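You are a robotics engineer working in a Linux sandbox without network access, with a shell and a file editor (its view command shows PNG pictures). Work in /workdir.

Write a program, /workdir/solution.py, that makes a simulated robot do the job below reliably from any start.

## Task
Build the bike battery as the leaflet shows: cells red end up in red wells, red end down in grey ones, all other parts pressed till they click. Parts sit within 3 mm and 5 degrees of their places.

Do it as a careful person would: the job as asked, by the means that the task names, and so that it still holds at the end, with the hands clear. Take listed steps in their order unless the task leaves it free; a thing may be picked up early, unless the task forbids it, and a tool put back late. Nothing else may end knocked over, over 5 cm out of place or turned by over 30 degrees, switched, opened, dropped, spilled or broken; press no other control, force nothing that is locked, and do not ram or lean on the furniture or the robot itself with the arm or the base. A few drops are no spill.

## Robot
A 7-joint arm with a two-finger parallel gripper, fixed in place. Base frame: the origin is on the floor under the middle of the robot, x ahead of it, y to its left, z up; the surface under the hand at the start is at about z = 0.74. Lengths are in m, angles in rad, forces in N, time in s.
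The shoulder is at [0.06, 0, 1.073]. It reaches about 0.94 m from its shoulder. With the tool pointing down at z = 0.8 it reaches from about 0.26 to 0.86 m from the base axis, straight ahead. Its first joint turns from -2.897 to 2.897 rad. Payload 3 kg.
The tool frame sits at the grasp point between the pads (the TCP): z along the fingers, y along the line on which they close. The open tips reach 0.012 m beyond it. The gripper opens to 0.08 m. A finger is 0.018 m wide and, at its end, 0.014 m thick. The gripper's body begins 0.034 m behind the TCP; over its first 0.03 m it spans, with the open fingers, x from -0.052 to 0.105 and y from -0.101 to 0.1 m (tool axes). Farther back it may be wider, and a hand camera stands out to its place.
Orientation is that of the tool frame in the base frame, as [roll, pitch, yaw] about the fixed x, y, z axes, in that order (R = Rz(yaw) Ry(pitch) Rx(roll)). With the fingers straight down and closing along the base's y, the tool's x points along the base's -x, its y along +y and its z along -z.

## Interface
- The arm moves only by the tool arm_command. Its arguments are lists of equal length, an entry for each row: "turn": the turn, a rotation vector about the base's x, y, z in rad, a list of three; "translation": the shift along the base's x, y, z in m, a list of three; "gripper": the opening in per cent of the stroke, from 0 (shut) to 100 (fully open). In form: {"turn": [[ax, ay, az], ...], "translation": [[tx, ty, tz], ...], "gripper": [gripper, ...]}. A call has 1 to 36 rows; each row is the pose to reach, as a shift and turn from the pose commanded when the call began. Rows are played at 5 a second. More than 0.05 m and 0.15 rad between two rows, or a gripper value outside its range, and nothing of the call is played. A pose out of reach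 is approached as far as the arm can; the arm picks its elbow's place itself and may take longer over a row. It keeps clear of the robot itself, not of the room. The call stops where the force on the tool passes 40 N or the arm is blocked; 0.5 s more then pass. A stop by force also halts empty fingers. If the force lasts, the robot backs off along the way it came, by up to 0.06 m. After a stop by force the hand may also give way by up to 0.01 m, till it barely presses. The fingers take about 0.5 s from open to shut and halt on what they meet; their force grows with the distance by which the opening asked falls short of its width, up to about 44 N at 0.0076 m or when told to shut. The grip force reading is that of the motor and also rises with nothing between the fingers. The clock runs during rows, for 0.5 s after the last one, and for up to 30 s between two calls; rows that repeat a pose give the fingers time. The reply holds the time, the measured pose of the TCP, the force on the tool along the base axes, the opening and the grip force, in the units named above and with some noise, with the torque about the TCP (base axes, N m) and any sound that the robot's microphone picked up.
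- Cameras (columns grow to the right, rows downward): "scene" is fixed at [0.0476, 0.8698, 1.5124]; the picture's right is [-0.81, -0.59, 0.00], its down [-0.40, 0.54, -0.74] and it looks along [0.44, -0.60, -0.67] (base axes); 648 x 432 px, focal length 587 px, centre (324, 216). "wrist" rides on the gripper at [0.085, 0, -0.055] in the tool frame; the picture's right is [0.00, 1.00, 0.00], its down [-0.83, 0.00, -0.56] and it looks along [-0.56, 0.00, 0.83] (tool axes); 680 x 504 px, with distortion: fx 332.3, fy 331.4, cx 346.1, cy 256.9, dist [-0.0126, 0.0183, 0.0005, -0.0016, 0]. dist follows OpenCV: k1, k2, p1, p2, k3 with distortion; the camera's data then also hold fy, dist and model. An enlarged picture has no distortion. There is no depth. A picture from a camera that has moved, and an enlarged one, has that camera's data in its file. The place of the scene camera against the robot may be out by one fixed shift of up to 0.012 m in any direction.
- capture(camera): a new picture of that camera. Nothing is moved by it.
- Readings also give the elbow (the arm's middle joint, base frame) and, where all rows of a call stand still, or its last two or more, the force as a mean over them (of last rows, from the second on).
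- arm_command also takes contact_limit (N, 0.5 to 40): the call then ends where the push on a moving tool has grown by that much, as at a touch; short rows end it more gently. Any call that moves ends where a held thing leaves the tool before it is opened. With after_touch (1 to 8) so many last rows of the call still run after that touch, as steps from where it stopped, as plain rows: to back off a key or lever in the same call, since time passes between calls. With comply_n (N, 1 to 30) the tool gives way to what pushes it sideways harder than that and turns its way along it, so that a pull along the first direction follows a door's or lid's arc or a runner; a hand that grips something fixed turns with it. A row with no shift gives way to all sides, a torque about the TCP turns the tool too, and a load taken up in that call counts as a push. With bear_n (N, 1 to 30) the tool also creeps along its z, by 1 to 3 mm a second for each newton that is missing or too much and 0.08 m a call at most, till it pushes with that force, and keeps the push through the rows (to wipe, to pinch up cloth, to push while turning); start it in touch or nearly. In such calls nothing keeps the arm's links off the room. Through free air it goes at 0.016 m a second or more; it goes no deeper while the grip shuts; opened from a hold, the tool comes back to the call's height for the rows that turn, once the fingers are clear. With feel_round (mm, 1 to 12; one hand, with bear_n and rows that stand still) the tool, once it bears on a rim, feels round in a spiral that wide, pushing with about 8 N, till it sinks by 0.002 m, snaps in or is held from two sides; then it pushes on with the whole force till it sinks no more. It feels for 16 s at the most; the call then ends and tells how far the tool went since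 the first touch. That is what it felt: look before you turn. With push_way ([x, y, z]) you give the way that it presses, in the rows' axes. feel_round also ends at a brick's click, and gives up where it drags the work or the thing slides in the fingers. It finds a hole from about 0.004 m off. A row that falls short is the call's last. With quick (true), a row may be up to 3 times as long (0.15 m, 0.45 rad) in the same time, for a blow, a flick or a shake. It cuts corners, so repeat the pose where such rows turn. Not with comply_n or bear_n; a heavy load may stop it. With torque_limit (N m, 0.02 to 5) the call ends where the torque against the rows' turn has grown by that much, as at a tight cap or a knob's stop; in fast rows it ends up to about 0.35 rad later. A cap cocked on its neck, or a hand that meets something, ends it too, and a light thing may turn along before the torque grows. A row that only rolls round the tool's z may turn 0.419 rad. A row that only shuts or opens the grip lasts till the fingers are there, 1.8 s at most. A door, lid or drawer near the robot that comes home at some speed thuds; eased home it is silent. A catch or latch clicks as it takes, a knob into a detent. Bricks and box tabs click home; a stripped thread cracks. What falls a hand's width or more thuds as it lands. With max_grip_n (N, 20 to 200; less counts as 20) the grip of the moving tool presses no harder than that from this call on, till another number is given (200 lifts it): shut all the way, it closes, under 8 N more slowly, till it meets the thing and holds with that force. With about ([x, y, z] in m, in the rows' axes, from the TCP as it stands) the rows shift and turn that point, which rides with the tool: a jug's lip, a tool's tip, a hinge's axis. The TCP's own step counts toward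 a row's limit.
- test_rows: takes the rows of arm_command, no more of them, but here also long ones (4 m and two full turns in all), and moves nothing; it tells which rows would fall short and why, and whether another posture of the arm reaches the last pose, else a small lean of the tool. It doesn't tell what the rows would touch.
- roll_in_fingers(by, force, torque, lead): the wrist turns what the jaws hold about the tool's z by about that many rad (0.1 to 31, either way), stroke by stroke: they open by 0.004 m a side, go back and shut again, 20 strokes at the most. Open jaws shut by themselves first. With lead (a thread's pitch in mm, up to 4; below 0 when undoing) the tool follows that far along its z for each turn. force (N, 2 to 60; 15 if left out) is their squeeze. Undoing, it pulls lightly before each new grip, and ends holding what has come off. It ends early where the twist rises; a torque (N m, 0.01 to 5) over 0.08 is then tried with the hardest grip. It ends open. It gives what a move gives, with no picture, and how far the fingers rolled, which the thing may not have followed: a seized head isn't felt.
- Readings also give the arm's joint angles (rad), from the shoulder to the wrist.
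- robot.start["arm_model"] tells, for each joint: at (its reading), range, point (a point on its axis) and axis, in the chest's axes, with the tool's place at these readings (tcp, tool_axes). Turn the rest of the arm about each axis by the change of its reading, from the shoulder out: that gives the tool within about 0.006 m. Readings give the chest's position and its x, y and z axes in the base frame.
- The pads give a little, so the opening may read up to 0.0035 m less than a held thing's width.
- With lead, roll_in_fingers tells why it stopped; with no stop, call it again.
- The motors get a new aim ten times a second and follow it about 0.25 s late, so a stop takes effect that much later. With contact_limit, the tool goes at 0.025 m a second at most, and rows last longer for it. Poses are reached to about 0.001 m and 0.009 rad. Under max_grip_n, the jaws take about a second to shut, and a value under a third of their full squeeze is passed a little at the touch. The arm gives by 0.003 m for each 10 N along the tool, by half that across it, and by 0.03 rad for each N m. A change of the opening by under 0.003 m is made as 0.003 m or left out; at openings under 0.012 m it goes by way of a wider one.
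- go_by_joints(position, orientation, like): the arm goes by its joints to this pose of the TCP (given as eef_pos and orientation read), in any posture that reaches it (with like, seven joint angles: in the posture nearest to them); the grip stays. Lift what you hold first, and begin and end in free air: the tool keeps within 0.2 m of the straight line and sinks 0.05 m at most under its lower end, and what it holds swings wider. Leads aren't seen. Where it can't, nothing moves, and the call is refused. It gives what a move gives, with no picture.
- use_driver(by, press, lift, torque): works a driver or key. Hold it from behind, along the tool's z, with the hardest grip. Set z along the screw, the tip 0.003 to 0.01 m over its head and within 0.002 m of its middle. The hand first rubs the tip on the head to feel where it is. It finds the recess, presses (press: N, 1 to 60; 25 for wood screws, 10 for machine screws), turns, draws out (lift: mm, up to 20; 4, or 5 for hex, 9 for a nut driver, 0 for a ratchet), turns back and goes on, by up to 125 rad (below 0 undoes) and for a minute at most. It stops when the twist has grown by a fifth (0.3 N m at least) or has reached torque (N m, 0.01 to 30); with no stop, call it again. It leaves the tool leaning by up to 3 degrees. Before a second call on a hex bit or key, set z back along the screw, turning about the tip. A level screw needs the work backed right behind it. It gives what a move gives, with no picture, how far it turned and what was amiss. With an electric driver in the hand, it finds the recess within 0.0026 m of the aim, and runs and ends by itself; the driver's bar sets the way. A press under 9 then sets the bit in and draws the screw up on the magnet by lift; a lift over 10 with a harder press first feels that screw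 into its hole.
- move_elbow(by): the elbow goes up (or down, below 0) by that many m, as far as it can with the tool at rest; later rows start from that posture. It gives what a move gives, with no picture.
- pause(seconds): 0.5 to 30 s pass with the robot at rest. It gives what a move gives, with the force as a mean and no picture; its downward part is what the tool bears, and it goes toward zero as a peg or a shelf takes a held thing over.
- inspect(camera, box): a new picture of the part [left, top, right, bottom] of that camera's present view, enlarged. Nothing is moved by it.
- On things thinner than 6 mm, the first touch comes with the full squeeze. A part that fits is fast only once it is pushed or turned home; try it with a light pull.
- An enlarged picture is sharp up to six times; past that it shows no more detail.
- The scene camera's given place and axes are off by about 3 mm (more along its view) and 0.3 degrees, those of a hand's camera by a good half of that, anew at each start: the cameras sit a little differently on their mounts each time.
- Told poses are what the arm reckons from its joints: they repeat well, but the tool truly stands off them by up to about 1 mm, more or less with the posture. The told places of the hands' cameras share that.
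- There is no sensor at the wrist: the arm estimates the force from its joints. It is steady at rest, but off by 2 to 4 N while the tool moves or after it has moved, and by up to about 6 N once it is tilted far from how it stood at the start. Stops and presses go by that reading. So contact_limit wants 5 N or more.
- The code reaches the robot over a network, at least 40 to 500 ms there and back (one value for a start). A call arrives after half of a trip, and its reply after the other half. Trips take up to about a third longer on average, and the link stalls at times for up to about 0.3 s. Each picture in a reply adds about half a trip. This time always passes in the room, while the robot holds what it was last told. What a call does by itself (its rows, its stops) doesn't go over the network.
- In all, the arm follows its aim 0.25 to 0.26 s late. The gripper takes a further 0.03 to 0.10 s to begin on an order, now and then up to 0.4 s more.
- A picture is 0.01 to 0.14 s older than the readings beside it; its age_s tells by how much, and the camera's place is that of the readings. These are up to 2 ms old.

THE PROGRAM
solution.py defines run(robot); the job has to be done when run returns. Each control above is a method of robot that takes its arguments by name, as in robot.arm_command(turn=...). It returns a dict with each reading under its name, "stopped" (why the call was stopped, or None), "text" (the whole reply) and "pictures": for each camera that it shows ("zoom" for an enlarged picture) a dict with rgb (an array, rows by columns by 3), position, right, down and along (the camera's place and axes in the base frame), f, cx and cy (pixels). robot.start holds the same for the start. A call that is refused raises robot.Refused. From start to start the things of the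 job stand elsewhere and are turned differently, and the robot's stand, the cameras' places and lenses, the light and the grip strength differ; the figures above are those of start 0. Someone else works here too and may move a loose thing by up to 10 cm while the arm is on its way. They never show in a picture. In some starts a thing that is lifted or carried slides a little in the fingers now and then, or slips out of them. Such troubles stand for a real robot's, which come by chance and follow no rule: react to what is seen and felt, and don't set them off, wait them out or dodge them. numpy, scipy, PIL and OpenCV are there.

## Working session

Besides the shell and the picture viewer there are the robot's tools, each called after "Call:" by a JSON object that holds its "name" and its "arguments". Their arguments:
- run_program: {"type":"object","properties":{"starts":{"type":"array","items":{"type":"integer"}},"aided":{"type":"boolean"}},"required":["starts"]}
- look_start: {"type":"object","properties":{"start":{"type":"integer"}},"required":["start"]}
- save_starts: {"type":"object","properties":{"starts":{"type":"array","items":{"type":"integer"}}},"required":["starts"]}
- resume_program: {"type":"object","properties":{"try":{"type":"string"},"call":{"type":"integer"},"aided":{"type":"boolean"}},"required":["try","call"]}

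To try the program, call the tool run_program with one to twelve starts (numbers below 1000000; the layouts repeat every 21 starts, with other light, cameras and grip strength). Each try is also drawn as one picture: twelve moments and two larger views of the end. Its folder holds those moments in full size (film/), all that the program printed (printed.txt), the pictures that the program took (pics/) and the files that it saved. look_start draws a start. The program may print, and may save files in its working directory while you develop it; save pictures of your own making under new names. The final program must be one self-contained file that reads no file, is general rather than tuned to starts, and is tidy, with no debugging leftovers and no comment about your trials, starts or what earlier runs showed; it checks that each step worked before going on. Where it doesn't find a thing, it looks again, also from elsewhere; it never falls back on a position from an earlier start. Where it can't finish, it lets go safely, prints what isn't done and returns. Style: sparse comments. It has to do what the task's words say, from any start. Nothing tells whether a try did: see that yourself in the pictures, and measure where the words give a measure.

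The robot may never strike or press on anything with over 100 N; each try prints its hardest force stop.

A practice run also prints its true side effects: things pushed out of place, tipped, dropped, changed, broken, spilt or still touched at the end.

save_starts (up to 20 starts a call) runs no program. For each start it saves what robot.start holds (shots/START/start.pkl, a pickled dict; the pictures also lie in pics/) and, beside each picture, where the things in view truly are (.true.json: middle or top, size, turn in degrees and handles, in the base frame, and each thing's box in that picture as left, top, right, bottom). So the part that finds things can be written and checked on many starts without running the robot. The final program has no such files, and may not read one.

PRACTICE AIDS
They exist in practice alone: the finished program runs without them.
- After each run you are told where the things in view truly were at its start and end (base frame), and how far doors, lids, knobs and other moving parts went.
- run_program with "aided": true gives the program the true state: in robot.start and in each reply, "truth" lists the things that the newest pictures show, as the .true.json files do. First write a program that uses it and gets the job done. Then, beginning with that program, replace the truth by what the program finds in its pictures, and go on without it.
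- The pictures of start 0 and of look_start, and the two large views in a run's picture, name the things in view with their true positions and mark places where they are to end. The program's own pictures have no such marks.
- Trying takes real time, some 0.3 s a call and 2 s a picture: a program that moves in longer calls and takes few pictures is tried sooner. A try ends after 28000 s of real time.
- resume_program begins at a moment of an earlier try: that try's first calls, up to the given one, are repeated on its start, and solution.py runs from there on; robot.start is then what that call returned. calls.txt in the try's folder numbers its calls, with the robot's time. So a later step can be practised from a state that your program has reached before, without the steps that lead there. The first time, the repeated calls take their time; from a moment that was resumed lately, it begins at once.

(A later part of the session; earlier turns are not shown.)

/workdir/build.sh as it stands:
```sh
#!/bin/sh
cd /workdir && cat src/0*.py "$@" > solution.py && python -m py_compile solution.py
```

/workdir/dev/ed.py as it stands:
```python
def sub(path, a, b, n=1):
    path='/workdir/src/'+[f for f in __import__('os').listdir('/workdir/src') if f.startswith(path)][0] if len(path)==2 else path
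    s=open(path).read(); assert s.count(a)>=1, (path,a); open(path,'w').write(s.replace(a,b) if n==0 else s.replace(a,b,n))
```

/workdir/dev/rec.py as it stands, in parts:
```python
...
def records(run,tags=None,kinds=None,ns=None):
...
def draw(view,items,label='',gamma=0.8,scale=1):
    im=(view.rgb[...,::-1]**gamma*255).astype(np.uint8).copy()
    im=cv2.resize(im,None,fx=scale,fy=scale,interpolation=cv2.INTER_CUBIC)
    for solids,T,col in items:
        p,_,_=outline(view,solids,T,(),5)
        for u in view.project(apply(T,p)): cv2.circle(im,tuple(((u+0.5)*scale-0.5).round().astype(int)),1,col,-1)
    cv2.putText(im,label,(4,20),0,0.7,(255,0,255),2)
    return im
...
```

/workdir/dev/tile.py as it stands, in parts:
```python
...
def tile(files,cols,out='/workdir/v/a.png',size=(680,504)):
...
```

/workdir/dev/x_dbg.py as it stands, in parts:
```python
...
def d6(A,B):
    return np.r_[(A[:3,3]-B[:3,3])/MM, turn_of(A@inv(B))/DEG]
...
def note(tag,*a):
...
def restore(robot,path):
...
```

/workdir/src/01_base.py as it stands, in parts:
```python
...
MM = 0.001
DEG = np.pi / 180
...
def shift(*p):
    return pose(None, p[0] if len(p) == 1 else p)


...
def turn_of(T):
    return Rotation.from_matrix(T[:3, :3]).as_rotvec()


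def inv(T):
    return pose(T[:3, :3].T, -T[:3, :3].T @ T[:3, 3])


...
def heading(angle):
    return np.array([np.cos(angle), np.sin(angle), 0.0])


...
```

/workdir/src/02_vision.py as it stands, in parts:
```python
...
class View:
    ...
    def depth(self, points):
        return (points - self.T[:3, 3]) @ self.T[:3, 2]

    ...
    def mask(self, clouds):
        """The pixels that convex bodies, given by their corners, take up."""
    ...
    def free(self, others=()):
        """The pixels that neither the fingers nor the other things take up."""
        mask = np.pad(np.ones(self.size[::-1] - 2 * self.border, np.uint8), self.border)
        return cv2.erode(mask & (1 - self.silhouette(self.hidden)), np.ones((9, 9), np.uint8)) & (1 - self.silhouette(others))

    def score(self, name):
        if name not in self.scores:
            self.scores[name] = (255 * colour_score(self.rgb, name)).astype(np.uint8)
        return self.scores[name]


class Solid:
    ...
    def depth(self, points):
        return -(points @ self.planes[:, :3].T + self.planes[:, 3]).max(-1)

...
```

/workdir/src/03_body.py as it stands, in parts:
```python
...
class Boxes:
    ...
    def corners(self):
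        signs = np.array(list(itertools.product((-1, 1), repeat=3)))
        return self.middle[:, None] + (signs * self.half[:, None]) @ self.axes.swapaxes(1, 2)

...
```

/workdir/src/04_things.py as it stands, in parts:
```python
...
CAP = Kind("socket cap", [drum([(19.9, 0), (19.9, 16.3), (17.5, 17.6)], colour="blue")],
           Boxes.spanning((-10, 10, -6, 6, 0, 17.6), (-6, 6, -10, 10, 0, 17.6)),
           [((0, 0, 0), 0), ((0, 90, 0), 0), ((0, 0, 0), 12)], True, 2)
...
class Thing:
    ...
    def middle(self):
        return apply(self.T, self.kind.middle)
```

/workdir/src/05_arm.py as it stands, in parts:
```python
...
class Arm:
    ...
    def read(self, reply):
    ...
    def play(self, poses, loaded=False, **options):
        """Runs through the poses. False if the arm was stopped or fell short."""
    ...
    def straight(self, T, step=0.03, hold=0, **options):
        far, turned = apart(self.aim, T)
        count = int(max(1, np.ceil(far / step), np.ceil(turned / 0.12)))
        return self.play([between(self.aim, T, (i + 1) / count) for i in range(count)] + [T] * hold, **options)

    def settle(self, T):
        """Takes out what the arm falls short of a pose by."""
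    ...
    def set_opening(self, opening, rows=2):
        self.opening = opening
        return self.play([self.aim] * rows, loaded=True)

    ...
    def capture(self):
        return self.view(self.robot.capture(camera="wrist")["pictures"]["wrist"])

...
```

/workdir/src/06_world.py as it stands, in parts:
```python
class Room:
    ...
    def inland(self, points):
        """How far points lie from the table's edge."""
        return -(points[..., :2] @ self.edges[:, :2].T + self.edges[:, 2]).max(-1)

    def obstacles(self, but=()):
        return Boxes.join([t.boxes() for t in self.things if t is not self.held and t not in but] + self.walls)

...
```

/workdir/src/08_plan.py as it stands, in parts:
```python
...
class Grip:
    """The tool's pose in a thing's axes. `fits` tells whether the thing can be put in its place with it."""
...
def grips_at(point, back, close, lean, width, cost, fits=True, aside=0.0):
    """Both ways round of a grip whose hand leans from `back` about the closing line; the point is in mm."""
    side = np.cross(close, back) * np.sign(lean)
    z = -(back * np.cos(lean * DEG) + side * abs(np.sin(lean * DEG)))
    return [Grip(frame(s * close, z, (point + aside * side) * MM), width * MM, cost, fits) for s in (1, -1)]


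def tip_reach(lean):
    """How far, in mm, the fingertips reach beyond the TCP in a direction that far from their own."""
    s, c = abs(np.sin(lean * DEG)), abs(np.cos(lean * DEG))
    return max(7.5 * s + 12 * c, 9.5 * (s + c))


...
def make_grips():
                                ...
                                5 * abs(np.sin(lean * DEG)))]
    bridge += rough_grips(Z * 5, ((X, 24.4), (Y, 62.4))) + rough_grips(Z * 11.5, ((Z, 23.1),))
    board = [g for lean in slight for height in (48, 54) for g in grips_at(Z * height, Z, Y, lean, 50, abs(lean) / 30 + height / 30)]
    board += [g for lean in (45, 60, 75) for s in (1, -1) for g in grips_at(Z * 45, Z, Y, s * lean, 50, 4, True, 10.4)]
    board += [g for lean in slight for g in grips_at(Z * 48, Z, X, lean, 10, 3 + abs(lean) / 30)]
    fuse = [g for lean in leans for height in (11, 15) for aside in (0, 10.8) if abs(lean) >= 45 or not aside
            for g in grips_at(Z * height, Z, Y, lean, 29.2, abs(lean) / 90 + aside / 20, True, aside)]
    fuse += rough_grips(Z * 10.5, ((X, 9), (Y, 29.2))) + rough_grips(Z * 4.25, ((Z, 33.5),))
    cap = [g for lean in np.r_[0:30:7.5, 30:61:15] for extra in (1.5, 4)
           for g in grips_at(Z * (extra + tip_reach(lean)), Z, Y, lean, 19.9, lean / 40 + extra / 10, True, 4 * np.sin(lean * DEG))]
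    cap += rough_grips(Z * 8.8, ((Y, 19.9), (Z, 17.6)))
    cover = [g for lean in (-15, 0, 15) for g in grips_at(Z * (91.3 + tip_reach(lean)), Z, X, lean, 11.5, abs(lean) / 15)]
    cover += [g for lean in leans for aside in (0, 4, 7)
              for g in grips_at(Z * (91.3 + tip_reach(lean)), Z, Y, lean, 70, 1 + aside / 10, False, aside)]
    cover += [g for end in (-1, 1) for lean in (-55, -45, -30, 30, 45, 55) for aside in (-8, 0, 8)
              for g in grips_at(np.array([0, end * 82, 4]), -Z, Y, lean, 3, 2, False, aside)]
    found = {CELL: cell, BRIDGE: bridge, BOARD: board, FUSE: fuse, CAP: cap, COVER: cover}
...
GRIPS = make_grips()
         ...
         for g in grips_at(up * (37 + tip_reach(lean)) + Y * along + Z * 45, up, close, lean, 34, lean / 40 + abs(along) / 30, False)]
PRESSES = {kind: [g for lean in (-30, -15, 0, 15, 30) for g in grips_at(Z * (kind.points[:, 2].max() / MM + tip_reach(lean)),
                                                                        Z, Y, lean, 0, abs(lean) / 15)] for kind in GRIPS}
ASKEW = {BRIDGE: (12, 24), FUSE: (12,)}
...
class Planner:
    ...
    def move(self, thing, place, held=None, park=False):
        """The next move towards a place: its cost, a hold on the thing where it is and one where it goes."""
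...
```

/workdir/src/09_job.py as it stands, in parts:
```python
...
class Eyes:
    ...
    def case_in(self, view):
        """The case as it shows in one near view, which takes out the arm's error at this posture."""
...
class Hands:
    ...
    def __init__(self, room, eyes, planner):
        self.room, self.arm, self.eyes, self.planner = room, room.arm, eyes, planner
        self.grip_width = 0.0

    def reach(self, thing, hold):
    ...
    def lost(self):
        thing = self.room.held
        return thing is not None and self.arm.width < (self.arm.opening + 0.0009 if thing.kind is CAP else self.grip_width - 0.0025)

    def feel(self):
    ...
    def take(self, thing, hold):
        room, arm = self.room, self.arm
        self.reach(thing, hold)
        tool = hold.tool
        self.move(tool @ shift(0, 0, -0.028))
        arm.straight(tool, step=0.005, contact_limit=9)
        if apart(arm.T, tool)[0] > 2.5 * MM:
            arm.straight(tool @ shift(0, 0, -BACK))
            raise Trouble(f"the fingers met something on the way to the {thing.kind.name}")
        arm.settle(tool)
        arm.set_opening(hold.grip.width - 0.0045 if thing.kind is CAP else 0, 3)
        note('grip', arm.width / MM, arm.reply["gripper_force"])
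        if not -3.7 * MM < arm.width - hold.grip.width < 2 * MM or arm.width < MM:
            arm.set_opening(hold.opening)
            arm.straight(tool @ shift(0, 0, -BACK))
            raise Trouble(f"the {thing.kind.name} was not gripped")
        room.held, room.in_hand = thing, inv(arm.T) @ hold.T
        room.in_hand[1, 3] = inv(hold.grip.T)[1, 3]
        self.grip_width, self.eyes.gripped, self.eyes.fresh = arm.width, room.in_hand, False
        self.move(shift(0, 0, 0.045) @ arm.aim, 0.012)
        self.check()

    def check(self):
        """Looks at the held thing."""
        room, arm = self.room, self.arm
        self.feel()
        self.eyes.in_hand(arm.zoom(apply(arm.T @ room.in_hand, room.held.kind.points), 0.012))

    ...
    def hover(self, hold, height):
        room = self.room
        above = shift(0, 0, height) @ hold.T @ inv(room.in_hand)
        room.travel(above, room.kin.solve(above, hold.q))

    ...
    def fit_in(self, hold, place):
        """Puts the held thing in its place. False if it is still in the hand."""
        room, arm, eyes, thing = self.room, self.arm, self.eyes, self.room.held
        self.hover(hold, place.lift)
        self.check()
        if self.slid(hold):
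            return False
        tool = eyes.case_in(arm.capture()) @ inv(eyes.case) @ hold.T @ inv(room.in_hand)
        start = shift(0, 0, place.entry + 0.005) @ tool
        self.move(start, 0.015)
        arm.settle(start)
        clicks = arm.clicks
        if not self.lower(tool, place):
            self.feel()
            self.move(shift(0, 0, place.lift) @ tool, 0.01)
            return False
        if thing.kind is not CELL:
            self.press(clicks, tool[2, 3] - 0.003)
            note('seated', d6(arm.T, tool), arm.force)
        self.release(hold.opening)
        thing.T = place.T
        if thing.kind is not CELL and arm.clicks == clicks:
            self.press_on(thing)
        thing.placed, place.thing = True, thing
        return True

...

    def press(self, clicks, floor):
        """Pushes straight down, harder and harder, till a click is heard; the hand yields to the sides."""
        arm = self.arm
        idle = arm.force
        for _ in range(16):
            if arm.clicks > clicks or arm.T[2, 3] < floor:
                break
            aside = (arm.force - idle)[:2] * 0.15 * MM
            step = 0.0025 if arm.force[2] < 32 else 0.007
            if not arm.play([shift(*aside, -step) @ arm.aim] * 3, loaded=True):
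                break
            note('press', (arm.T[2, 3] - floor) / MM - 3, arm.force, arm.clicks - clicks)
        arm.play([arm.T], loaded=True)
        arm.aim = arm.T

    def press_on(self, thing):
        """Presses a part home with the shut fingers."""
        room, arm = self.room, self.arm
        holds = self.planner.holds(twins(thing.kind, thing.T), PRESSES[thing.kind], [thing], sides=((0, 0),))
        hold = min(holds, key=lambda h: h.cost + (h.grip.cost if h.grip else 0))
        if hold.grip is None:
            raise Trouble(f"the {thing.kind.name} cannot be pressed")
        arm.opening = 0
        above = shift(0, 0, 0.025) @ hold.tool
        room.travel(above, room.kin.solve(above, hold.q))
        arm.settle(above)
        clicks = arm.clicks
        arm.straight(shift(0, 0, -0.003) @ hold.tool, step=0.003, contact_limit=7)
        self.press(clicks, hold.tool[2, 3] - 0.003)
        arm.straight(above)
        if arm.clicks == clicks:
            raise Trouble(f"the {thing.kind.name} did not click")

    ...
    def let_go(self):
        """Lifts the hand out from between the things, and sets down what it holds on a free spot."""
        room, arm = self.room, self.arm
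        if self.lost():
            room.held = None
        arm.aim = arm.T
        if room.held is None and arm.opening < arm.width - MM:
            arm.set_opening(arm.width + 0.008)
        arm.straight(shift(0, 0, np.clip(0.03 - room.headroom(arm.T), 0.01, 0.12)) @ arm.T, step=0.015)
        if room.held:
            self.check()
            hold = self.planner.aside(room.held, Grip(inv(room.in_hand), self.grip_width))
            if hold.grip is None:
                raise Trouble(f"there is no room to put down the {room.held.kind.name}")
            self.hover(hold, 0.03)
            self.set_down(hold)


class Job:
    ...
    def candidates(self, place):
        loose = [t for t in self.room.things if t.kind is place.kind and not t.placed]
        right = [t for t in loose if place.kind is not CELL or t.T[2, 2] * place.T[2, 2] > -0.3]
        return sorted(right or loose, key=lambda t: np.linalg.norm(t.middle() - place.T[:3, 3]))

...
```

View /workdir/v/a.png

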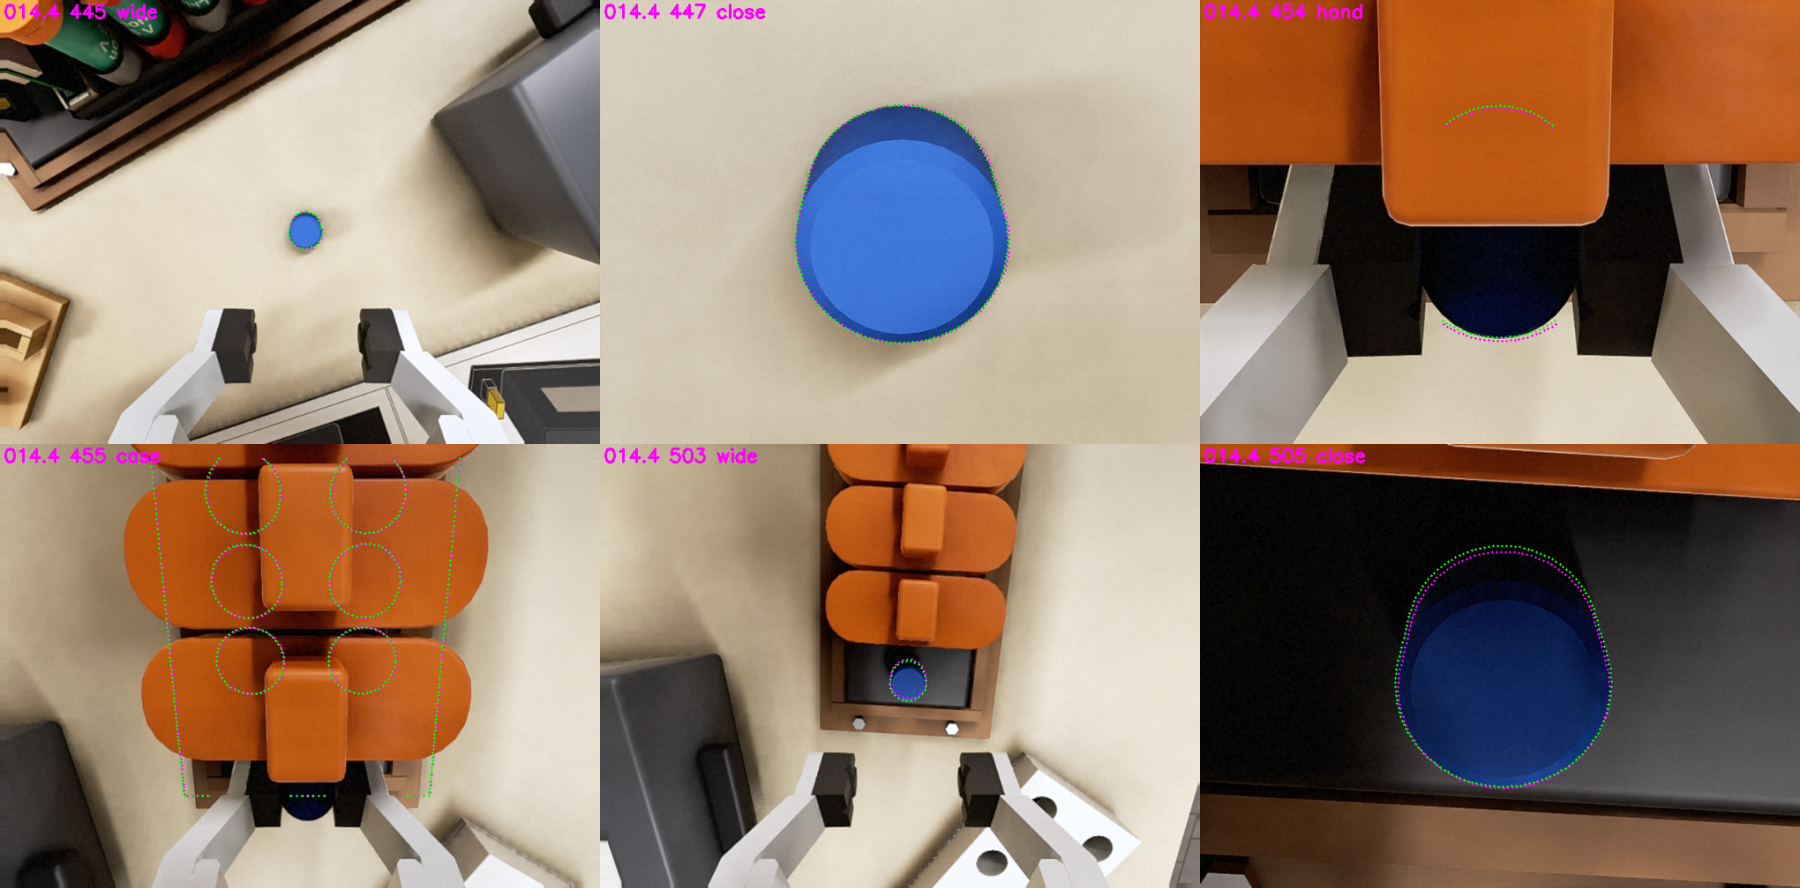

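```bash
cd /workdir; cat > dev/x4.py <<'E'
def run(robot):
    job=restore(robot,'/workdir/runs/014_start4/ck442.pkl'); job.arm.robot=robot
    arm,room,eyes,hands=job.arm,job.room,job.eyes,job.hands
    place=job.steps[5][0]; thing=job.candidates(place)[0]
    cost,here,there=job.planner.move(thing,place)
    hands.take(thing,here); hands.hover(there,place.lift); hands.check()
    tool=eyes.case_in(arm.capture())@inv(eyes.case)@there.T@inv(room.in_hand)
    C=eyes.case[:3,:3]
    def st(): return np.r_[C.T@(arm.T[:3,3]-tool[:3,3])/MM, C.T@turn_of(arm.T@inv(tool))/DEG, C.T@arm.force]
    for dx,dy in ((0,0),(0,-0.8),(0,-1.5),(0,0.8),(0.8,0),(-0.8,0),(0,0)):
        t=shift(C@np.array([dx,dy,0])*MM)@tool
        start=shift(0,0,0.016)@t
        arm.straight(start,0.015); arm.settle(start); idle=arm.force
        arm.straight(shift(0,0,-0.003)@t,step=0.003,contact_limit=7)
        print('TRIAL',dx,dy,st(),'w',arm.width/MM); c=arm.clicks; touch=arm.T
        if arm.T[2,3]-t[2,3]<0.005:
            for k in range(12):
                aside=(touch[:3,3]-arm.T[:3,3])[:2]
                arm.play([shift(*aside,-0.002)@arm.aim]*3,loaded=True)
                print('    ',st(),arm.clicks-c)
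                if arm.clicks>c or arm.force[2]>30: break
            arm.play([arm.T],loaded=True); arm.aim=arm.T
            fs=[]
            for k in range(7):
                arm.play([shift(0,0,0.002)@arm.aim]*2,loaded=True); fs.append((round(st()[2],1),round(arm.force[2])))
            print('   pull',[(float(a),b) for a,b in fs], arm.reply['text'].partition('heard:')[2][:30])
        arm.aim=arm.T
E
./build.sh dev/x_dbg.py dev/x4.py
```

```text
(no output)
```

Call:
{"name": "resume_program", "arguments": {"try": "014_start4", "call": 442}}

```text
start 4: the program ran to its end; ended at 754 s after 98 calls; force stops 0; side effects: ebike cap is still touched; picture: runs/015_start4/film.png
truly, at the start (base frame, m): battery cell middle [0.439, 0.616, 0.772], turned -25.0 degrees; battery cell middle [0.692, 0.632, 0.772], turned 51.0 degrees; battery cell middle [0.439, 0.511, 0.776], turned -48.0 degrees; battery cell middle [0.48, 0.485, 0.776], turned -11.0 degrees; battery cell middle [0.414, 0.47, 0.776], turned 26.0 degrees; battery cell middle [0.454, 0.444, 0.776], turned 63.0 degrees; battery cell middle [0.388, 0.43, 0.776], turned 100.0 degrees; battery cell middle [0.428, 0.404, 0.776], turned 137.0 degrees; battery cell middle [0.367, 0.242, 0.772], turned 119.0 degrees; battery cell middle [0.403, 0.363, 0.776], turned -149.0 degrees; cell bridge middle [0.371, -0.276, 0.751], turned 140.0 degrees; cell bridge middle [0.361, 0.077, 0.751], turned 119.0 degrees; cell bridge middle [0.45, -0.112, 0.751], turned 130.0 degrees; cell bridge middle [0.676, -0.242, 0.751], turned 21.0 degrees; cell bridge middle [0.403, -0.014, 0.751], turned 98.0 degrees; control board middle [0.592, -0.025, 0.776], turned -54.0 degrees
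truly, at the end (base frame, m): battery cell middle [0.471, 0.244, 0.786], turned -78.0 degrees; battery cell middle [0.508, 0.244, 0.786], turned 170.0 degrees; battery cell middle [0.47, 0.218, 0.786], turned -29.0 degrees; battery cell middle [0.471, 0.192, 0.786], turned -51.0 degrees; battery cell middle [0.471, 0.165, 0.786], turned -134.0 degrees; battery cell middle [0.471, 0.14, 0.786], turned -153.0 degrees; battery cell middle [0.509, 0.14, 0.786], turned 78.0 degrees; cell bridge middle [0.489, 0.244, 0.825], turned 90.0 degrees; cell bridge middle [0.49, 0.14, 0.825], turned -90.0 degrees; cell bridge middle [0.49, 0.192, 0.825], turned -89.0 degrees; cell bridge middle [0.49, 0.218, 0.825], turned 90.0 degrees; cell bridge middle [0.49, 0.166, 0.825], turned 90.0 degrees; control board middle [0.49, 0.113, 0.782], turned 90.0 degrees; plug-in fuse middle [0.49, 0.077, 0.773], turned -90.0 degrees; socket cap middle [0.49, 0.283, 0.77], turned 159.0 degrees; battery hood middle [0.633, 0.365, 0.776], turned -82.0 degrees
.2  -0.01  6.06] 0
     [ 0.44  0.38  1.85 -0.23 -0.11  0.   -0.3   0.62 10.47] 0
     [ 0.64  0.48  1.75 -0.23 -0.11  0.   -1.83 -0.73 15.71] 0
     [ 0.84  0.48  1.65 -0.11 -0.22  0.04 -1.5  -0.4  19.9 ] 0
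     [ 0.84  0.48  0.15 -0.06 -0.11  0.06 -2.22  0.74 20.73] 0
     [ 0.84  0.48  0.15 -0.06 -0.11  0.06 -3.23  0.21 24.62] 0
     [ 0.84  0.48  0.15  0.06 -0.11  0.06 -2.41  0.56 28.87] 0
     [ 0.84  0.48  0.05  0.06 -0.11  0.06 -3.95 -0.94 34.16] 0
   pull [(1.7, 0), (3.9, 0), (5.7, 0), (7.5, 0), (9.6, 1), (11.8, 1), (13.4, 0)] 
TRIAL 0 -0.8 [ 0.44 -0.22  0.45  0.06 -0.11  0.06 -0.1   1.1   1.9 ] w 19.0
     [ 0.84  0.08  0.35  0.06 -0.11  0.06 -0.54  0.4   5.98] 0
     [ 0.84  0.18  0.35  0.06 -0.16  0.02 -0.53  0.42 10.52] 0
     [ 0.94  0.28  0.15  0.17 -0.16  0.02 -0.28  0.54 14.9 ] 0
     [ 0.94  0.28  0.15  0.29 -0.27  0.07  0.38  0.9  19.38] 0
     [ 0.94  0.18  0.15  0.35 -0.27  0.07  1.18  1.34 23.58] 0
     [ 0.94  0.18  0.15  0.35 -0.16  0.02 -0.37 -0.   28.7 ] 0
     [ 0.94  0.18  0.05  0.46 -0.22 -0.01  0.34  0.42 32.99] 0
   pull [(1.4, 2), (4.1, 1), (5.8, 0), (7.8, 0), (9.6, 0), (11.8, 0), (13.6, 0)] 
TRIAL 0 -1.5 [-0.56 -0.72  0.55  0.06  0.06  0.1   0.3   1.7   2.  ] w 19.0
     [-0.26 -0.52  0.45  0.06  0.06 -0.01 -0.55  0.81  6.33] 0
     [-0.06 -0.42  0.35  0.17 -0.    0.01 -0.42  0.89 10.77] 0
     [-0.06 -0.32  0.35  0.17 -0.11  0.06 -0.01  1.18 15.05] 0
     [-0.06 -0.22  0.25  0.29 -0.11  0.11  0.61  1.52 19.33] 0
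     [-0.06 -0.22  0.25  0.29 -0.11  0.11 -0.87  0.16 24.47] 0
     [-0.06 -0.32  0.15  0.35 -0.11  0.11 -0.13  0.6  28.71] 0
     [-0.06 -0.32  0.15  0.46 -0.11  0.11  1.22  1.63 30.75] 0
   pull [(2.5, 0), (3.8, 0), (5.8, 1), (7.8, 0), (10.0, 0), (11.7, 0), (13.7, 0)] 
TRIAL 0 0.8 [ 0.54  0.78  6.85  0.06 -0.   -0.04 -1.3   1.9   0.5 ] w 19.0
TRIAL 0.8 0 [ 0.44  0.38  6.25  0.06 -0.   -0.04  0.   -0.3   1.4 ] w 19.0
TRIAL -0.8 0 [-1.06 -0.12  0.55 -0.23 -0.22  0.22 -0.1   1.1   2.6 ] w 19.0
     [-0.76  0.18  0.45 -0.11 -0.22  0.22 -0.93  0.51  6.15] 0
     [-0.66  0.18  0.35 -0.11 -0.22  0.22 -1.16  0.01 11.31] 0
     [-0.66  0.18  0.35 -0.06 -0.16  0.19 -0.43  0.34 15.63] 0
     [-0.66  0.18  0.35 -0.06 -0.16  0.19 -1.95 -1.13 20.99] 0
     [-0.66  0.08  0.35  0.06 -0.16  0.25 -1.14 -0.78 25.25] 0
     [-0.66  0.18  0.25  0.06 -0.16  0.25 -0.88 -3.35 30.29] 0
   pull [(1.9, 1), (3.9, 1), (5.7, 1), (7.9, 0), (9.6, 1), (11.5, 0), (13.7, 0)] 
TRIAL 0 0 [ 0.34  0.48  6.25 -0.06  0.38 -0.09 -1.4   2.    1.8 ] w 19.0
```

```bash
cd /workdir; cat > dev/x4.py <<'E'
def run(robot):
    job=restore(robot,'/workdir/runs/014_start4/ck442.pkl'); job.arm.robot=robot
    arm,room,eyes,hands=job.arm,job.room,job.eyes,job.hands
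    place=job.steps[5][0]; thing=job.candidates(place)[0]
    cost,here,there=job.planner.move(thing,place)
    import io,contextlib
    with contextlib.redirect_stdout(io.StringIO()):
        hands.take(thing,here)
    print('w',arm.width/MM,arm.reply['gripper_force'])
    for o in (15.4,12.4,12.0,0):
        arm.set_opening(o*MM,3); print(o,'w',arm.width/MM,arm.reply['gripper_force'])
    with contextlib.redirect_stdout(io.StringIO()):
        hands.hover(there,place.lift); hands.check()
        tool=eyes.case_in(arm.capture())@inv(eyes.case)@there.T@inv(room.in_hand)
    print('w',arm.width/MM,arm.reply['gripper_force'])
    C=eyes.case[:3,:3]
    def st(): return np.r_[C.T@(arm.T[:3,3]-tool[:3,3])/MM, C.T@arm.force].round(1)
    for dx,dy in ((0,0),(0,-0.8),(-0.8,0),(-0.8,-1.2)):
        t=shift(C@np.array([dx,dy,0])*MM)@tool
        start=shift(0,0,0.016)@t
        arm.straight(start,0.015); arm.settle(start); idle=arm.force
        arm.straight(shift(0,0,-0.003)@t,step=0.003,contact_limit=7)
        print('TRIAL',dx,dy,st(),'w',arm.width/MM); c=arm.clicks; touch=arm.T
        if arm.T[2,3]-t[2,3]<0.005:
            L=[]
            for k in range(12):
                aside=(touch[:3,3]-arm.T[:3,3])[:2]
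                arm.play([shift(*aside,-0.002)@arm.aim]*3,loaded=True)
                L.append(f'{st()[2]}/{arm.force[2]:.0f}')
                if arm.clicks>c or arm.force[2]>30: break
            print('   ',*L,st(),arm.clicks-c)
            arm.play([arm.T],loaded=True); arm.aim=arm.T
            fs=[]
            for k in range(12):
                arm.play([shift(0,0,0.002)@arm.aim]*2,loaded=True); fs.append(f'{st()[2]}/{arm.force[2]:.0f}')
                if st()[2]>8: break
            print('   pull',*fs, arm.reply['text'].partition('heard:')[2][:30])
        arm.aim=arm.T
E
./build.sh dev/x_dbg.py dev/x4.py
```

```text
(no output)
```

Call:
{"name": "resume_program", "arguments": {"try": "014_start4", "call": 442}}

```text
start 4: the program ran to its end; ended at 723 s after 70 calls; force stops 0; side effects: ebike cap is still touched; picture: runs/016_start4/film.png
truly, at the start (base frame, m): battery cell middle [0.439, 0.616, 0.772], turned -25.0 degrees; battery cell middle [0.692, 0.632, 0.772], turned 51.0 degrees; battery cell middle [0.439, 0.511, 0.776], turned -48.0 degrees; battery cell middle [0.48, 0.485, 0.776], turned -11.0 degrees; battery cell middle [0.414, 0.47, 0.776], turned 26.0 degrees; battery cell middle [0.454, 0.444, 0.776], turned 63.0 degrees; battery cell middle [0.388, 0.43, 0.776], turned 100.0 degrees; battery cell middle [0.428, 0.404, 0.776], turned 137.0 degrees; battery cell middle [0.367, 0.242, 0.772], turned 119.0 degrees; battery cell middle [0.403, 0.363, 0.776], turned -149.0 degrees; cell bridge middle [0.371, -0.276, 0.751], turned 140.0 degrees; cell bridge middle [0.361, 0.077, 0.751], turned 119.0 degrees; cell bridge middle [0.45, -0.112, 0.751], turned 130.0 degrees; cell bridge middle [0.676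, -0.242, 0.751], turned 21.0 degrees; cell bridge middle [0.403, -0.014, 0.751], turned 98.0 degrees; control board middle [0.592, -0.025, 0.776], turned -54.0 degrees
truly, at the end (base frame, m): battery cell middle [0.47, 0.243, 0.786], turned -78.0 degrees; battery cell middle [0.508, 0.243, 0.786], turned 170.0 degrees; battery cell middle [0.47, 0.217, 0.786], turned -29.0 degrees; battery cell middle [0.471, 0.192, 0.786], turned -51.0 degrees; battery cell middle [0.471, 0.165, 0.786], turned -133.0 degrees; battery cell middle [0.471, 0.14, 0.786], turned -153.0 degrees; battery cell middle [0.509, 0.14, 0.786], turned 78.0 degrees; cell bridge middle [0.49, 0.243, 0.825], turned 90.0 degrees; cell bridge middle [0.49, 0.139, 0.825], turned -90.0 degrees; cell bridge middle [0.49, 0.191, 0.825], turned -89.0 degrees; cell bridge middle [0.49, 0.217, 0.825], turned 90.0 degrees; cell bridge middle [0.49, 0.165, 0.825], turned 90.0 degrees; control board middle [0.49, 0.112, 0.782], turned 90.0 degrees; plug-in fuse middle [0.491, 0.076, 0.773], turned -90.0 degrees; socket cap middle [0.49, 0.282, 0.772], turned 159.0 degrees; battery hood middle [0.633, 0.365, 0.776], turned -82.0 degrees
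w 16.9 10.0
15.4 w 16.9 10.1
12.4 w 15.1 20.5
12.0 w 15.1 20.5
0 w 12.7 46.6
w 12.7 45.7
TRIAL 0 0 [ 0.7  0.1  7.3 -0.8 -0.2  1.4] w 18.7
TRIAL 0 -0.8 [ 0.2 -0.4  1.9  0.8  0.3  2. ] w 18.7
    1.9/6 1.8/11 1.6/15 1.6/19 1.5/24 0.5/27 0.5/32 [ 0.5 -0.4  0.5 -0.3 -2.1 31.8] 0
   pull 2.1/1 4.1/0 6.1/0 8.0/0 10.1/-0 
TRIAL -0.8 0 [-0.4  0.4  2.  -0.5 -0.   2.5] w 18.7
    1.9/7 1.8/11 1.6/17 1.5/21 1.4/26 0.6/30 [-0.1  0.4  0.6 -3.1 -6.  29.8] 1
   pull 0.8/-2 2.8/-4 4.7/-4 8.3/1  pop
TRIAL -0.8 -1.2 [-0.6 -0.8  1.9 -0.   0.7  3.6] w 18.7
    1.9/7 1.8/12 1.7/17 1.7/22 0.6/25 [-0.3 -0.5  0.6 -0.8 -0.8 24.6] 1
   pull 2.1/1 4.2/1 6.1/1 8.0/1 10.0/1
```

```bash
cd /workdir; python - <<'E'
exec(open('dev/ed.py').read())
sub('08','for extra in (1.5, 4)','for extra in (4, 6.5)')
sub('08','''PRESSES = {kind: [g for lean in (-30, -15, 0, 15, 30) for g in grips_at(Z * (kind.points[:, 2].max() / MM + tip_reach(lean)),
                                                                        Z, Y, lean, 0, abs(lean) / 15)] for kind in GRIPS}''',
'''PRESSES = {kind: [g for lean, aside in ((0, 0), (15, -4), (-15, -4), (30, -0.5), (-30, -0.5))
                  for g in grips_at(Z * (kind.points[:, 2].max() / MM + tip_reach(lean)), Z, Y, lean, 0, abs(lean) / 15, True, aside)]
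           for kind in GRIPS}''')
sub('09','''        self.grip_width = 0.0
''','''        self.empty = 0.0
''')
sub('09','''        thing = self.room.held
        return thing is not None and self.arm.width < (self.arm.opening + 0.0009 if thing.kind is CAP else self.grip_width - 0.0025)
''','''        return self.room.held is not None and self.arm.width < self.empty
''')
sub('09','''        arm.set_opening(hold.grip.width - 0.0045 if thing.kind is CAP else 0, 3)
        note('grip', arm.width / MM, arm.reply["gripper_force"])
        if not -3.7 * MM < arm.width - hold.grip.width < 2 * MM or arm.width < MM:
''','''        soft = thing.kind is CAP
        arm.set_opening(hold.grip.width - 0.0075 if soft else 0, 3)
        note('grip', arm.width / MM, arm.reply["gripper_force"])
        if not max(arm.opening + MM, 0 if soft else hold.grip.width - 3.7 * MM) < arm.width < hold.grip.width + 2 * MM:
''')
sub('09','''        self.grip_width, self.eyes.gripped, self.eyes.fresh = arm.width, room.in_hand, False
''','''        self.empty = max(arm.opening + 0.9 * MM, 0 if soft else arm.width - 2.5 * MM)
        self.eyes.gripped, self.eyes.fresh = room.in_hand, False
''')
sub('09','Grip(inv(room.in_hand), self.grip_width)','Grip(inv(room.in_hand), arm.width)')
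sub('09','''            self.press(clicks, tool[2, 3] - 0.003)
            note('seated\'''','''            self.snap(clicks, tool)
            note('seated\'''')
sub('09','''        self.press(clicks, hold.tool[2, 3] - 0.003)
''','''        self.snap(clicks, hold.tool)
''')
s=open('src/09_job.py').read()
a=s.index('    def press(self, clicks, floor):'); b=s.index('    def press_on(self')
s=s[:a]+'''    def press(self, clicks, floor):
        """Pushes straight down, harder and harder, till a click is heard. True if the part sank without one."""
        arm = self.arm
        touch, idle, sunk = arm.T, arm.force, 0
        for _ in range(18):
            height = arm.T[2, 3]
            if arm.clicks > clicks or height < floor or sunk > 1:
                break
            aside = touch[:2, 3] - arm.T[:2, 3] + (arm.force - idle)[:2] * 0.08 * MM
            if not arm.play([shift(*aside, -0.0022 if arm.force[2] < 33 else -0.006) @ arm.aim] * 3, loaded=True):
                break
            sunk = sunk + 1 if sunk and height - arm.T[2, 3] < 0.6 * MM else height - arm.T[2, 3] >= 0.6 * MM
            note('press', (arm.T[:3, 3] - touch[:3, 3]) / MM, arm.force, arm.clicks - clicks)
        arm.play([arm.T], loaded=True)
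        arm.aim = arm.T
        return arm.clicks == clicks and arm.T[2, 3] >= floor and touch[2, 3] - arm.T[2, 3] > 0.8 * MM

    def snap(self, clicks, tool):
        """Presses a part home. A catch takes only a well centred part, so it is eased and shifted till it does."""
        arm = self.arm
        first = arm.T
        way = np.arctan2(*(tool - first)[1::-1, 3])
        for angle in (0, 60, -60, 120, -120, 180):
            if not self.press(clicks, tool[2, 3] - 0.003):
                return
            aside = shift(0.9 * MM * heading(way + angle * DEG) + 0.5 * MM * Z) @ first
            arm.play([aside] * 2, loaded=True)
            arm.play([shift(aside[:3, 3] - arm.T[:3, 3] - MM * Z) @ aside] * 2, loaded=True)
            note('shifted', d6(arm.T, tool))
        self.press(clicks, tool[2, 3] - 0.003)

'''+s[b:]
open('src/09_job.py','w').write(s)
E
grep -n "fuse" -B1 -A8 runs/014_start1/log.txt | cut -c1-200 | head -60; awk '/PLAN the cover/{p=1} p' runs/014_start1/log.txt | grep -v "stops so far: [0-9], the hardest at [0-9]* N$" | cut -c1-260; cat dev/r1.py
```

```text
187-  [382] seated [-0.41  0.03 -0.27  0.12 -0.05 -0.04] [ 1.   0.7 -0.2]
188:[384] t=562 PLAN the fuse 2.5 w29 t30o8>t60o8 home=True from [ 184.75 -457.07    4.5 ]
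189-    [386] go_by_joints {} at [ 164.   -425.7   104.27] F [-0.1  0.4 -1.5] w 45.1 | 
190:  [387] wide fuse moved [ 0.25 -0.12 -0.02 -0.   -0.    0.23] share 0.98 like 0.99
191:  [389] close fuse moved [0. 0. 0. 0. 0. 0.] share 0.00 like 0.00
192:Setback: the fuse is not where it was.
193-    [392] go_by_joints {} at [-119.35  400.29  359.67] F [ 0.7  0.3 -0.2] w 79.9 | 
194-    [399] go_by_joints {} at [-118.47 -400.31  359.87] F [-0.1  0.4  0.4] w 79.9 | 
195:[409] t=608 PLAN the fuse 2.5 w29 t30o8>t60o8 home=True from [ 145.51 -490.93    4.5 ]
196-    [412] go_by_joints {} at [ 126.07 -458.86  103.87] F [-0.8  1.3  0.5] w 45.1 | 
197:  [413] wide fuse moved [ 0.1   0.2   0.02 -0.   -0.    0.4 ] share 1.00 like 1.00
198:  [415] close fuse moved [-0.23 -0.08 -0.2  -0.    0.   -0.33] share 0.99 like 0.96
199-  [420] grip 28.099999999999998 39.1
200-  [422] hand moved [-0.12  0.02 -0.03 -0.01  0.07  0.01] share 1.00 like 0.37
201-  [424] hand moved [-0.06  0.06 -0.07  0.   -0.06 -0.  ] share 1.00 like 0.98
202-  [425] case [-0.02  0.54  0.35  0.    0.    0.01] share 0.60
203-    [429] arm_command {'contact_limit': 7} at [   0.41 -125.43   49.27] F [ 4.9 -3.6  1.5] w 28.1 | stopped in row 7: touch row's line, as far along as the tool got
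204-  [429] touch [ 0.35 -0.09  5.81  0.06 -0.08 -0.19] [ 4.9 -3.6  1.5]
205-  [430] press 5.412202310341787 [ 5.44 -4.27  9.27] 0
206-  [431] press 4.812202310341743 [ 5.32 -4.14 12.94] 0
[520] t=787 PLAN the cover 9.7 w3 t35o8>t35o8 home=False from [155.35 368.37  35.95]
  [523] wide cover moved [ 0.1   0.1   0.09 -0.   -0.   -0.19] share 0.98 like 0.92
  [525] close cover moved [ 0.03  0.38  0.02 -0.    0.   -0.01] share 0.96 like 0.94
  [530] grip 3.0 38.8
  [532] hand moved [ 0.28 -0.17  0.53 -0.08 -0.11 -0.06] share 0.80 like 0.98
  [537] hand moved [ 0.22 -0.16  0.83 -0.17 -0.33 -0.07] share 0.94 like 0.95
    [539] arm_command {'contact_limit': 5} at [ -35.21 -633.49   36.27] F [ 2.7 -0.5  0.8] w 3.0 | stops so far: 2, the hardest at 48 N stopped in row 9: touch row's line, as far along as the tool got
[541] t=830 PLAN the cover 4.4 w70 t45o5>t45o5 home=False from [ -78.85 -563.83   35.95]
  [544] wide cover moved [-0.29 -0.37  0.03  0.    0.    0.11] share 0.84 like 0.92
  [546] close cover moved [-0.03 -0.22  0.01  0.    0.    0.07] share 0.84 like 0.94
  [549] grip 69.6 38.9
  [551] hand moved [-0.19 -0.02  0.39 -0.07 -0.18 -0.02] share 0.85 like 0.93
  [553] hand moved [-0.16 -0.02  0.41 -0.07 -0.17 -0.01] share 0.83 like 0.61
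    [555] arm_command {'contact_limit': 5} at [ -58.31 -537.27  106.27] F [ 2.7 -1.9 -0.9] w 69.6 | stops so far: 2, the hardest at 48 N stopped in row 7: touch row's line, as far along as the tool got
[557] t=861 PLAN the cover 0.0 w12 t0o8>t0o8 home=True from [ -58.78 -536.68    0.  ]
  [560] wide cover moved [-1.14 -1.39  0.44  0.   -0.    0.08] share 0.87 like 1.00
  [562] close cover moved [ 0.3   0.69  0.53 -0.   -0.    0.01] share 0.90 like 1.00
  [567] grip 11.799999999999999 38.5
  [569] slide 0.35 0.64 [-2.66 -0.11 -1.23  0.02 -2.15  0.12]
  [569] hand moved [0. 0. 0. 0. 0. 0.] share 0.35 like 1.00
  [572] hand moved [-0.03  0.02  0.02 -0.01 -0.04  0.04] share 0.68 like 1.00
  [573] case [-0.35 -0.73 -0.02  0.    0.   -0.03] share 0.65
    [577] arm_command {'contact_limit': 7} at [ -0.07 -12.43 190.17] F [ 0.9  0.2 -0.5] w 11.8 | stops so far: 2, the hardest at 48 N stopped in row 6: touch row's line, as far along as the tool got
  [577] touch [ 0.26 -0.73 74.86 -0.01 -0.15  0.11] [ 0.9  0.2 -0.5]
    [578] arm_command {'bear_n': 10, 'feel_round': 4, 'push_way': [0, 0, -1]} at [ -0.07 -11.63 119.27] F [ 0.8 -0.4  0.9] w 11.8 | the tool went since the first touch: [-0.0006, 0.0009, -0.07] stops so far: 2, the hardest at 48 N stopped in row 3: it sank and
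    [579] arm_command {'contact_limit': 7} at [ -0.07 -11.53 119.27] F [ 1.2 -0.1 -0.2] w 11.8 | stops so far: 2, the hardest at 48 N stopped in row 3: touch row's line, as far along as the tool got
  [579] felt [ 0.26  0.17  3.96  1.37 -0.1  -0.18] [ 1.2 -0.1 -0.2]
  [582] hand moved [ 0.59  0.13  0.24 -0.03  0.24 -0.01] share 0.71 like 1.00
  [583] case [-0.22 -0.2  -0.02  0.    0.   -0.02] share 0.76
    [585] arm_command {'contact_limit': 7} at [  0.63 -11.53 119.47] F [-0.4 -0.3  5.7] w 11.8 | stops so far: 2, the hardest at 48 N stopped in row 30: touch row's line, as far along as the tool got
  [585] touch [ 0.77 -0.5   3.97  0.47  0.28  0.02] [-0.4 -0.3  5.7]
    [587] arm_command {'contact_limit': 7} at [ -0.77 -11.63 118.97] F [-1.  -0.3  1.5] w 11.8 | stops so far: 2, the hardest at 48 N stopped in row 3: touch row's line, as far along as the tool got
  [587] felt [-0.63 -0.6   3.47  0.58 -0.    0.43] [-1.  -0.3  1.5]
  [588] press 3.470066528414309 [ 0.85 -1.34  4.23] 0
  [589] press 3.37006652841432 [-2.22 -1.92 11.47] 0
  [590] press 3.37006652841432 [-3.21 -2.65 16.25] 0
  [591] press 3.270066528414331 [-3.21 -1.43 20.49] 0
  [592] press 2.370066528414319 [-4.71 -1.75 25.72] 1
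  [593] seated [-0.53 -1.    2.37  0.58 -0.41  0.67] [ 1.9 -1.4  0.2]
exec(open('/workdir/dev/rec.py').read())
for run in sys.argv[1:]:
  t0=time.time(); line=''
  for o in records(run):
    NOTES.clear()
    if o.tag=='hand':
        g=o.eyes.gripped; o.eyes.in_hand(o.view); n=NOTES[-1]
        if len(NOTES)>1 or n[3]<0.6 or abs(d6(n[2],g)).max()>0.8: print(run,o.n,o.thing.kind.name,d6(n[2],g),f'{n[3]:.2f} {n[4]:.2f}',NOTES[0][:3] if len(NOTES)>1 else '')
    else:
        T=o.thing.T
        try:
            o.eyes.confirm(o.view,o.thing,(6,4,3,2) if o.tag=='wide' else (3,2,1.2,.8))
            if o.tag=='wide': o.eyes.watch(o.view,o.thing.middle())
        except Trouble as e: print(run,o.n,e)
        n=NOTES[0]
        if n[3]<0.6 or n[4]<0.6 or abs(d6(n[2],T)).max()>1.5: print(run,o.n,o.tag,o.thing.kind.name,d6(n[2],T),f'{n[3]:.2f} {n[4]:.2f}')
  print(time.time()-t0)
```

```bash
cd /workdir; export OMP_NUM_THREADS=1 OPENBLAS_NUM_THREADS=1; grep -n -B3 -A3 stranger runs/014_start*/log.txt | grep -v "stops so far" | cut -c1-170; cat > dev/w1.py <<'E'
exec(open('/workdir/dev/rec.py').read())
ims=[]
for a in sys.argv[1:]:
    run,ns=a.split(':'); run=run.replace('.','_start')
    for o in records(run,['wide'],None,[int(n) for n in ns.split(',')]):
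        view,room,near=o.view,o.room,o.thing.middle()
        ring = near * (1, 1, 0) + Z * room.table + np.array([r * heading(a) for r in np.arange(0, 0.17, 0.02) for a in np.arange(0, 6.2, 0.2)])
        known = room.obstacles(); known.half = known.half + 5 * MM
        names=("red", "teal", "orange", "yellow", "blue", "green", "dark")
        odd = np.max([view.score(c) for c in names], 0) > 170
        zone=view.free() * view.mask([ring[room.inland(ring) > 0.025]]) * (1 - view.mask(known.corners()))
        size = int(6 * MM * view.f[0] / max(view.depth(near), 0.1))
        f=cv2.erode(odd*zone, np.ones((size, size), np.uint8), borderValue=0)
        print(a,o.n,f.sum(),[c for c in names if (view.score(c)[f>0]>170).any()])
        im=draw(view,[],f'{a} {o.n}')
        cv2.drawContours(im,cv2.findContours(zone.astype(np.uint8),cv2.RETR_LIST,cv2.CHAIN_APPROX_NONE)[0],-1,(0,255,0),1)
        im[f>0]=(255,0,255); ims.append(im)
tile(ims,3,size=(600,445))
E
python dev/w1.py 014.4:423 014.9:378,399
```

```text
runs/014_start4/log.txt-207-  [419] seated [0.16 0.37 0.43 0.04 0.   0.04] [ 0.2 -2.6  5. ]
runs/014_start4/log.txt-208-[421] t=600 PLAN the socket cap 1.1 w20 t23o8>t23o8 home=True from [145.5  -11.23   0.  ]
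runs/014_start4/log.txt-209-  [423] wide socket cap moved [-0.51 -0.55 -0.01  0.    0.    0.  ] share 1.00 like 1.00
runs/014_start4/log.txt:210:  [423] stranger False
runs/014_start4/log.txt-211-Setback: something has been moved.
runs/014_start4/log.txt-212-    [432] go_by_joints {} at [-118.33 -400.24  359.89] F [ 0.  -0.7  0.7] w 80.0 | 
runs/014_start4/log.txt-213-[442] t=637 PLAN the socket cap 1.2 w20 t23o8>t23o8 home=True from [145.46 -11.46   0.  ]
--
runs/014_start9/log.txt-183-[375] t=558 PLAN the fuse 3.8 w29 t15o8>t75o8 home=True from [165.67 -52.15   4.5 ]
runs/014_start9/log.txt-184-    [377] go_by_joints {} at [184.38 -70.25 103.33] F [-1.3  0.5 -0.9] w 45.2 | 
runs/014_start9/log.txt-185-  [378] wide fuse moved [ 0.03  0.37 -0.03 -0.   -0.    0.43] share 0.90 like 0.71
runs/014_start9/log.txt:186:  [378] stranger False
runs/014_start9/log.txt-187-Setback: something has been moved.
runs/014_start9/log.txt-188-    [385] go_by_joints {} at [-118.26 -139.82  359.53] F [-0.5  1.4  0.8] w 80.0 | 
runs/014_start9/log.txt-189-[397] t=594 PLAN the fuse 3.7 w29 t15o8>t75o8 home=True from [165.75 -52.19   4.5 ]
runs/014_start9/log.txt-190-  [399] wide fuse moved [-0.07  0.41 -0.05  0.    0.    0.38] share 0.91 like 0.72
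runs/014_start9/log.txt:191:  [399] stranger True
runs/014_start9/log.txt-192-  [401] close fuse moved [-0.22 -0.2  -0.17  0.   -0.   -0.3 ] share 1.00 like 0.93
runs/014_start9/log.txt-193-  [405] grip 28.099999999999998 38.3
runs/014_start9/log.txt-194-  [407] hand moved [ 0.04  0.02  0.05  0.06  0.1  -0.06] share 0.65 like 0.44
014.4:423 423 10256 ['dark']
014.9:378,399 378 45 ['dark']
014.9:378,399 399 131 ['dark']
```

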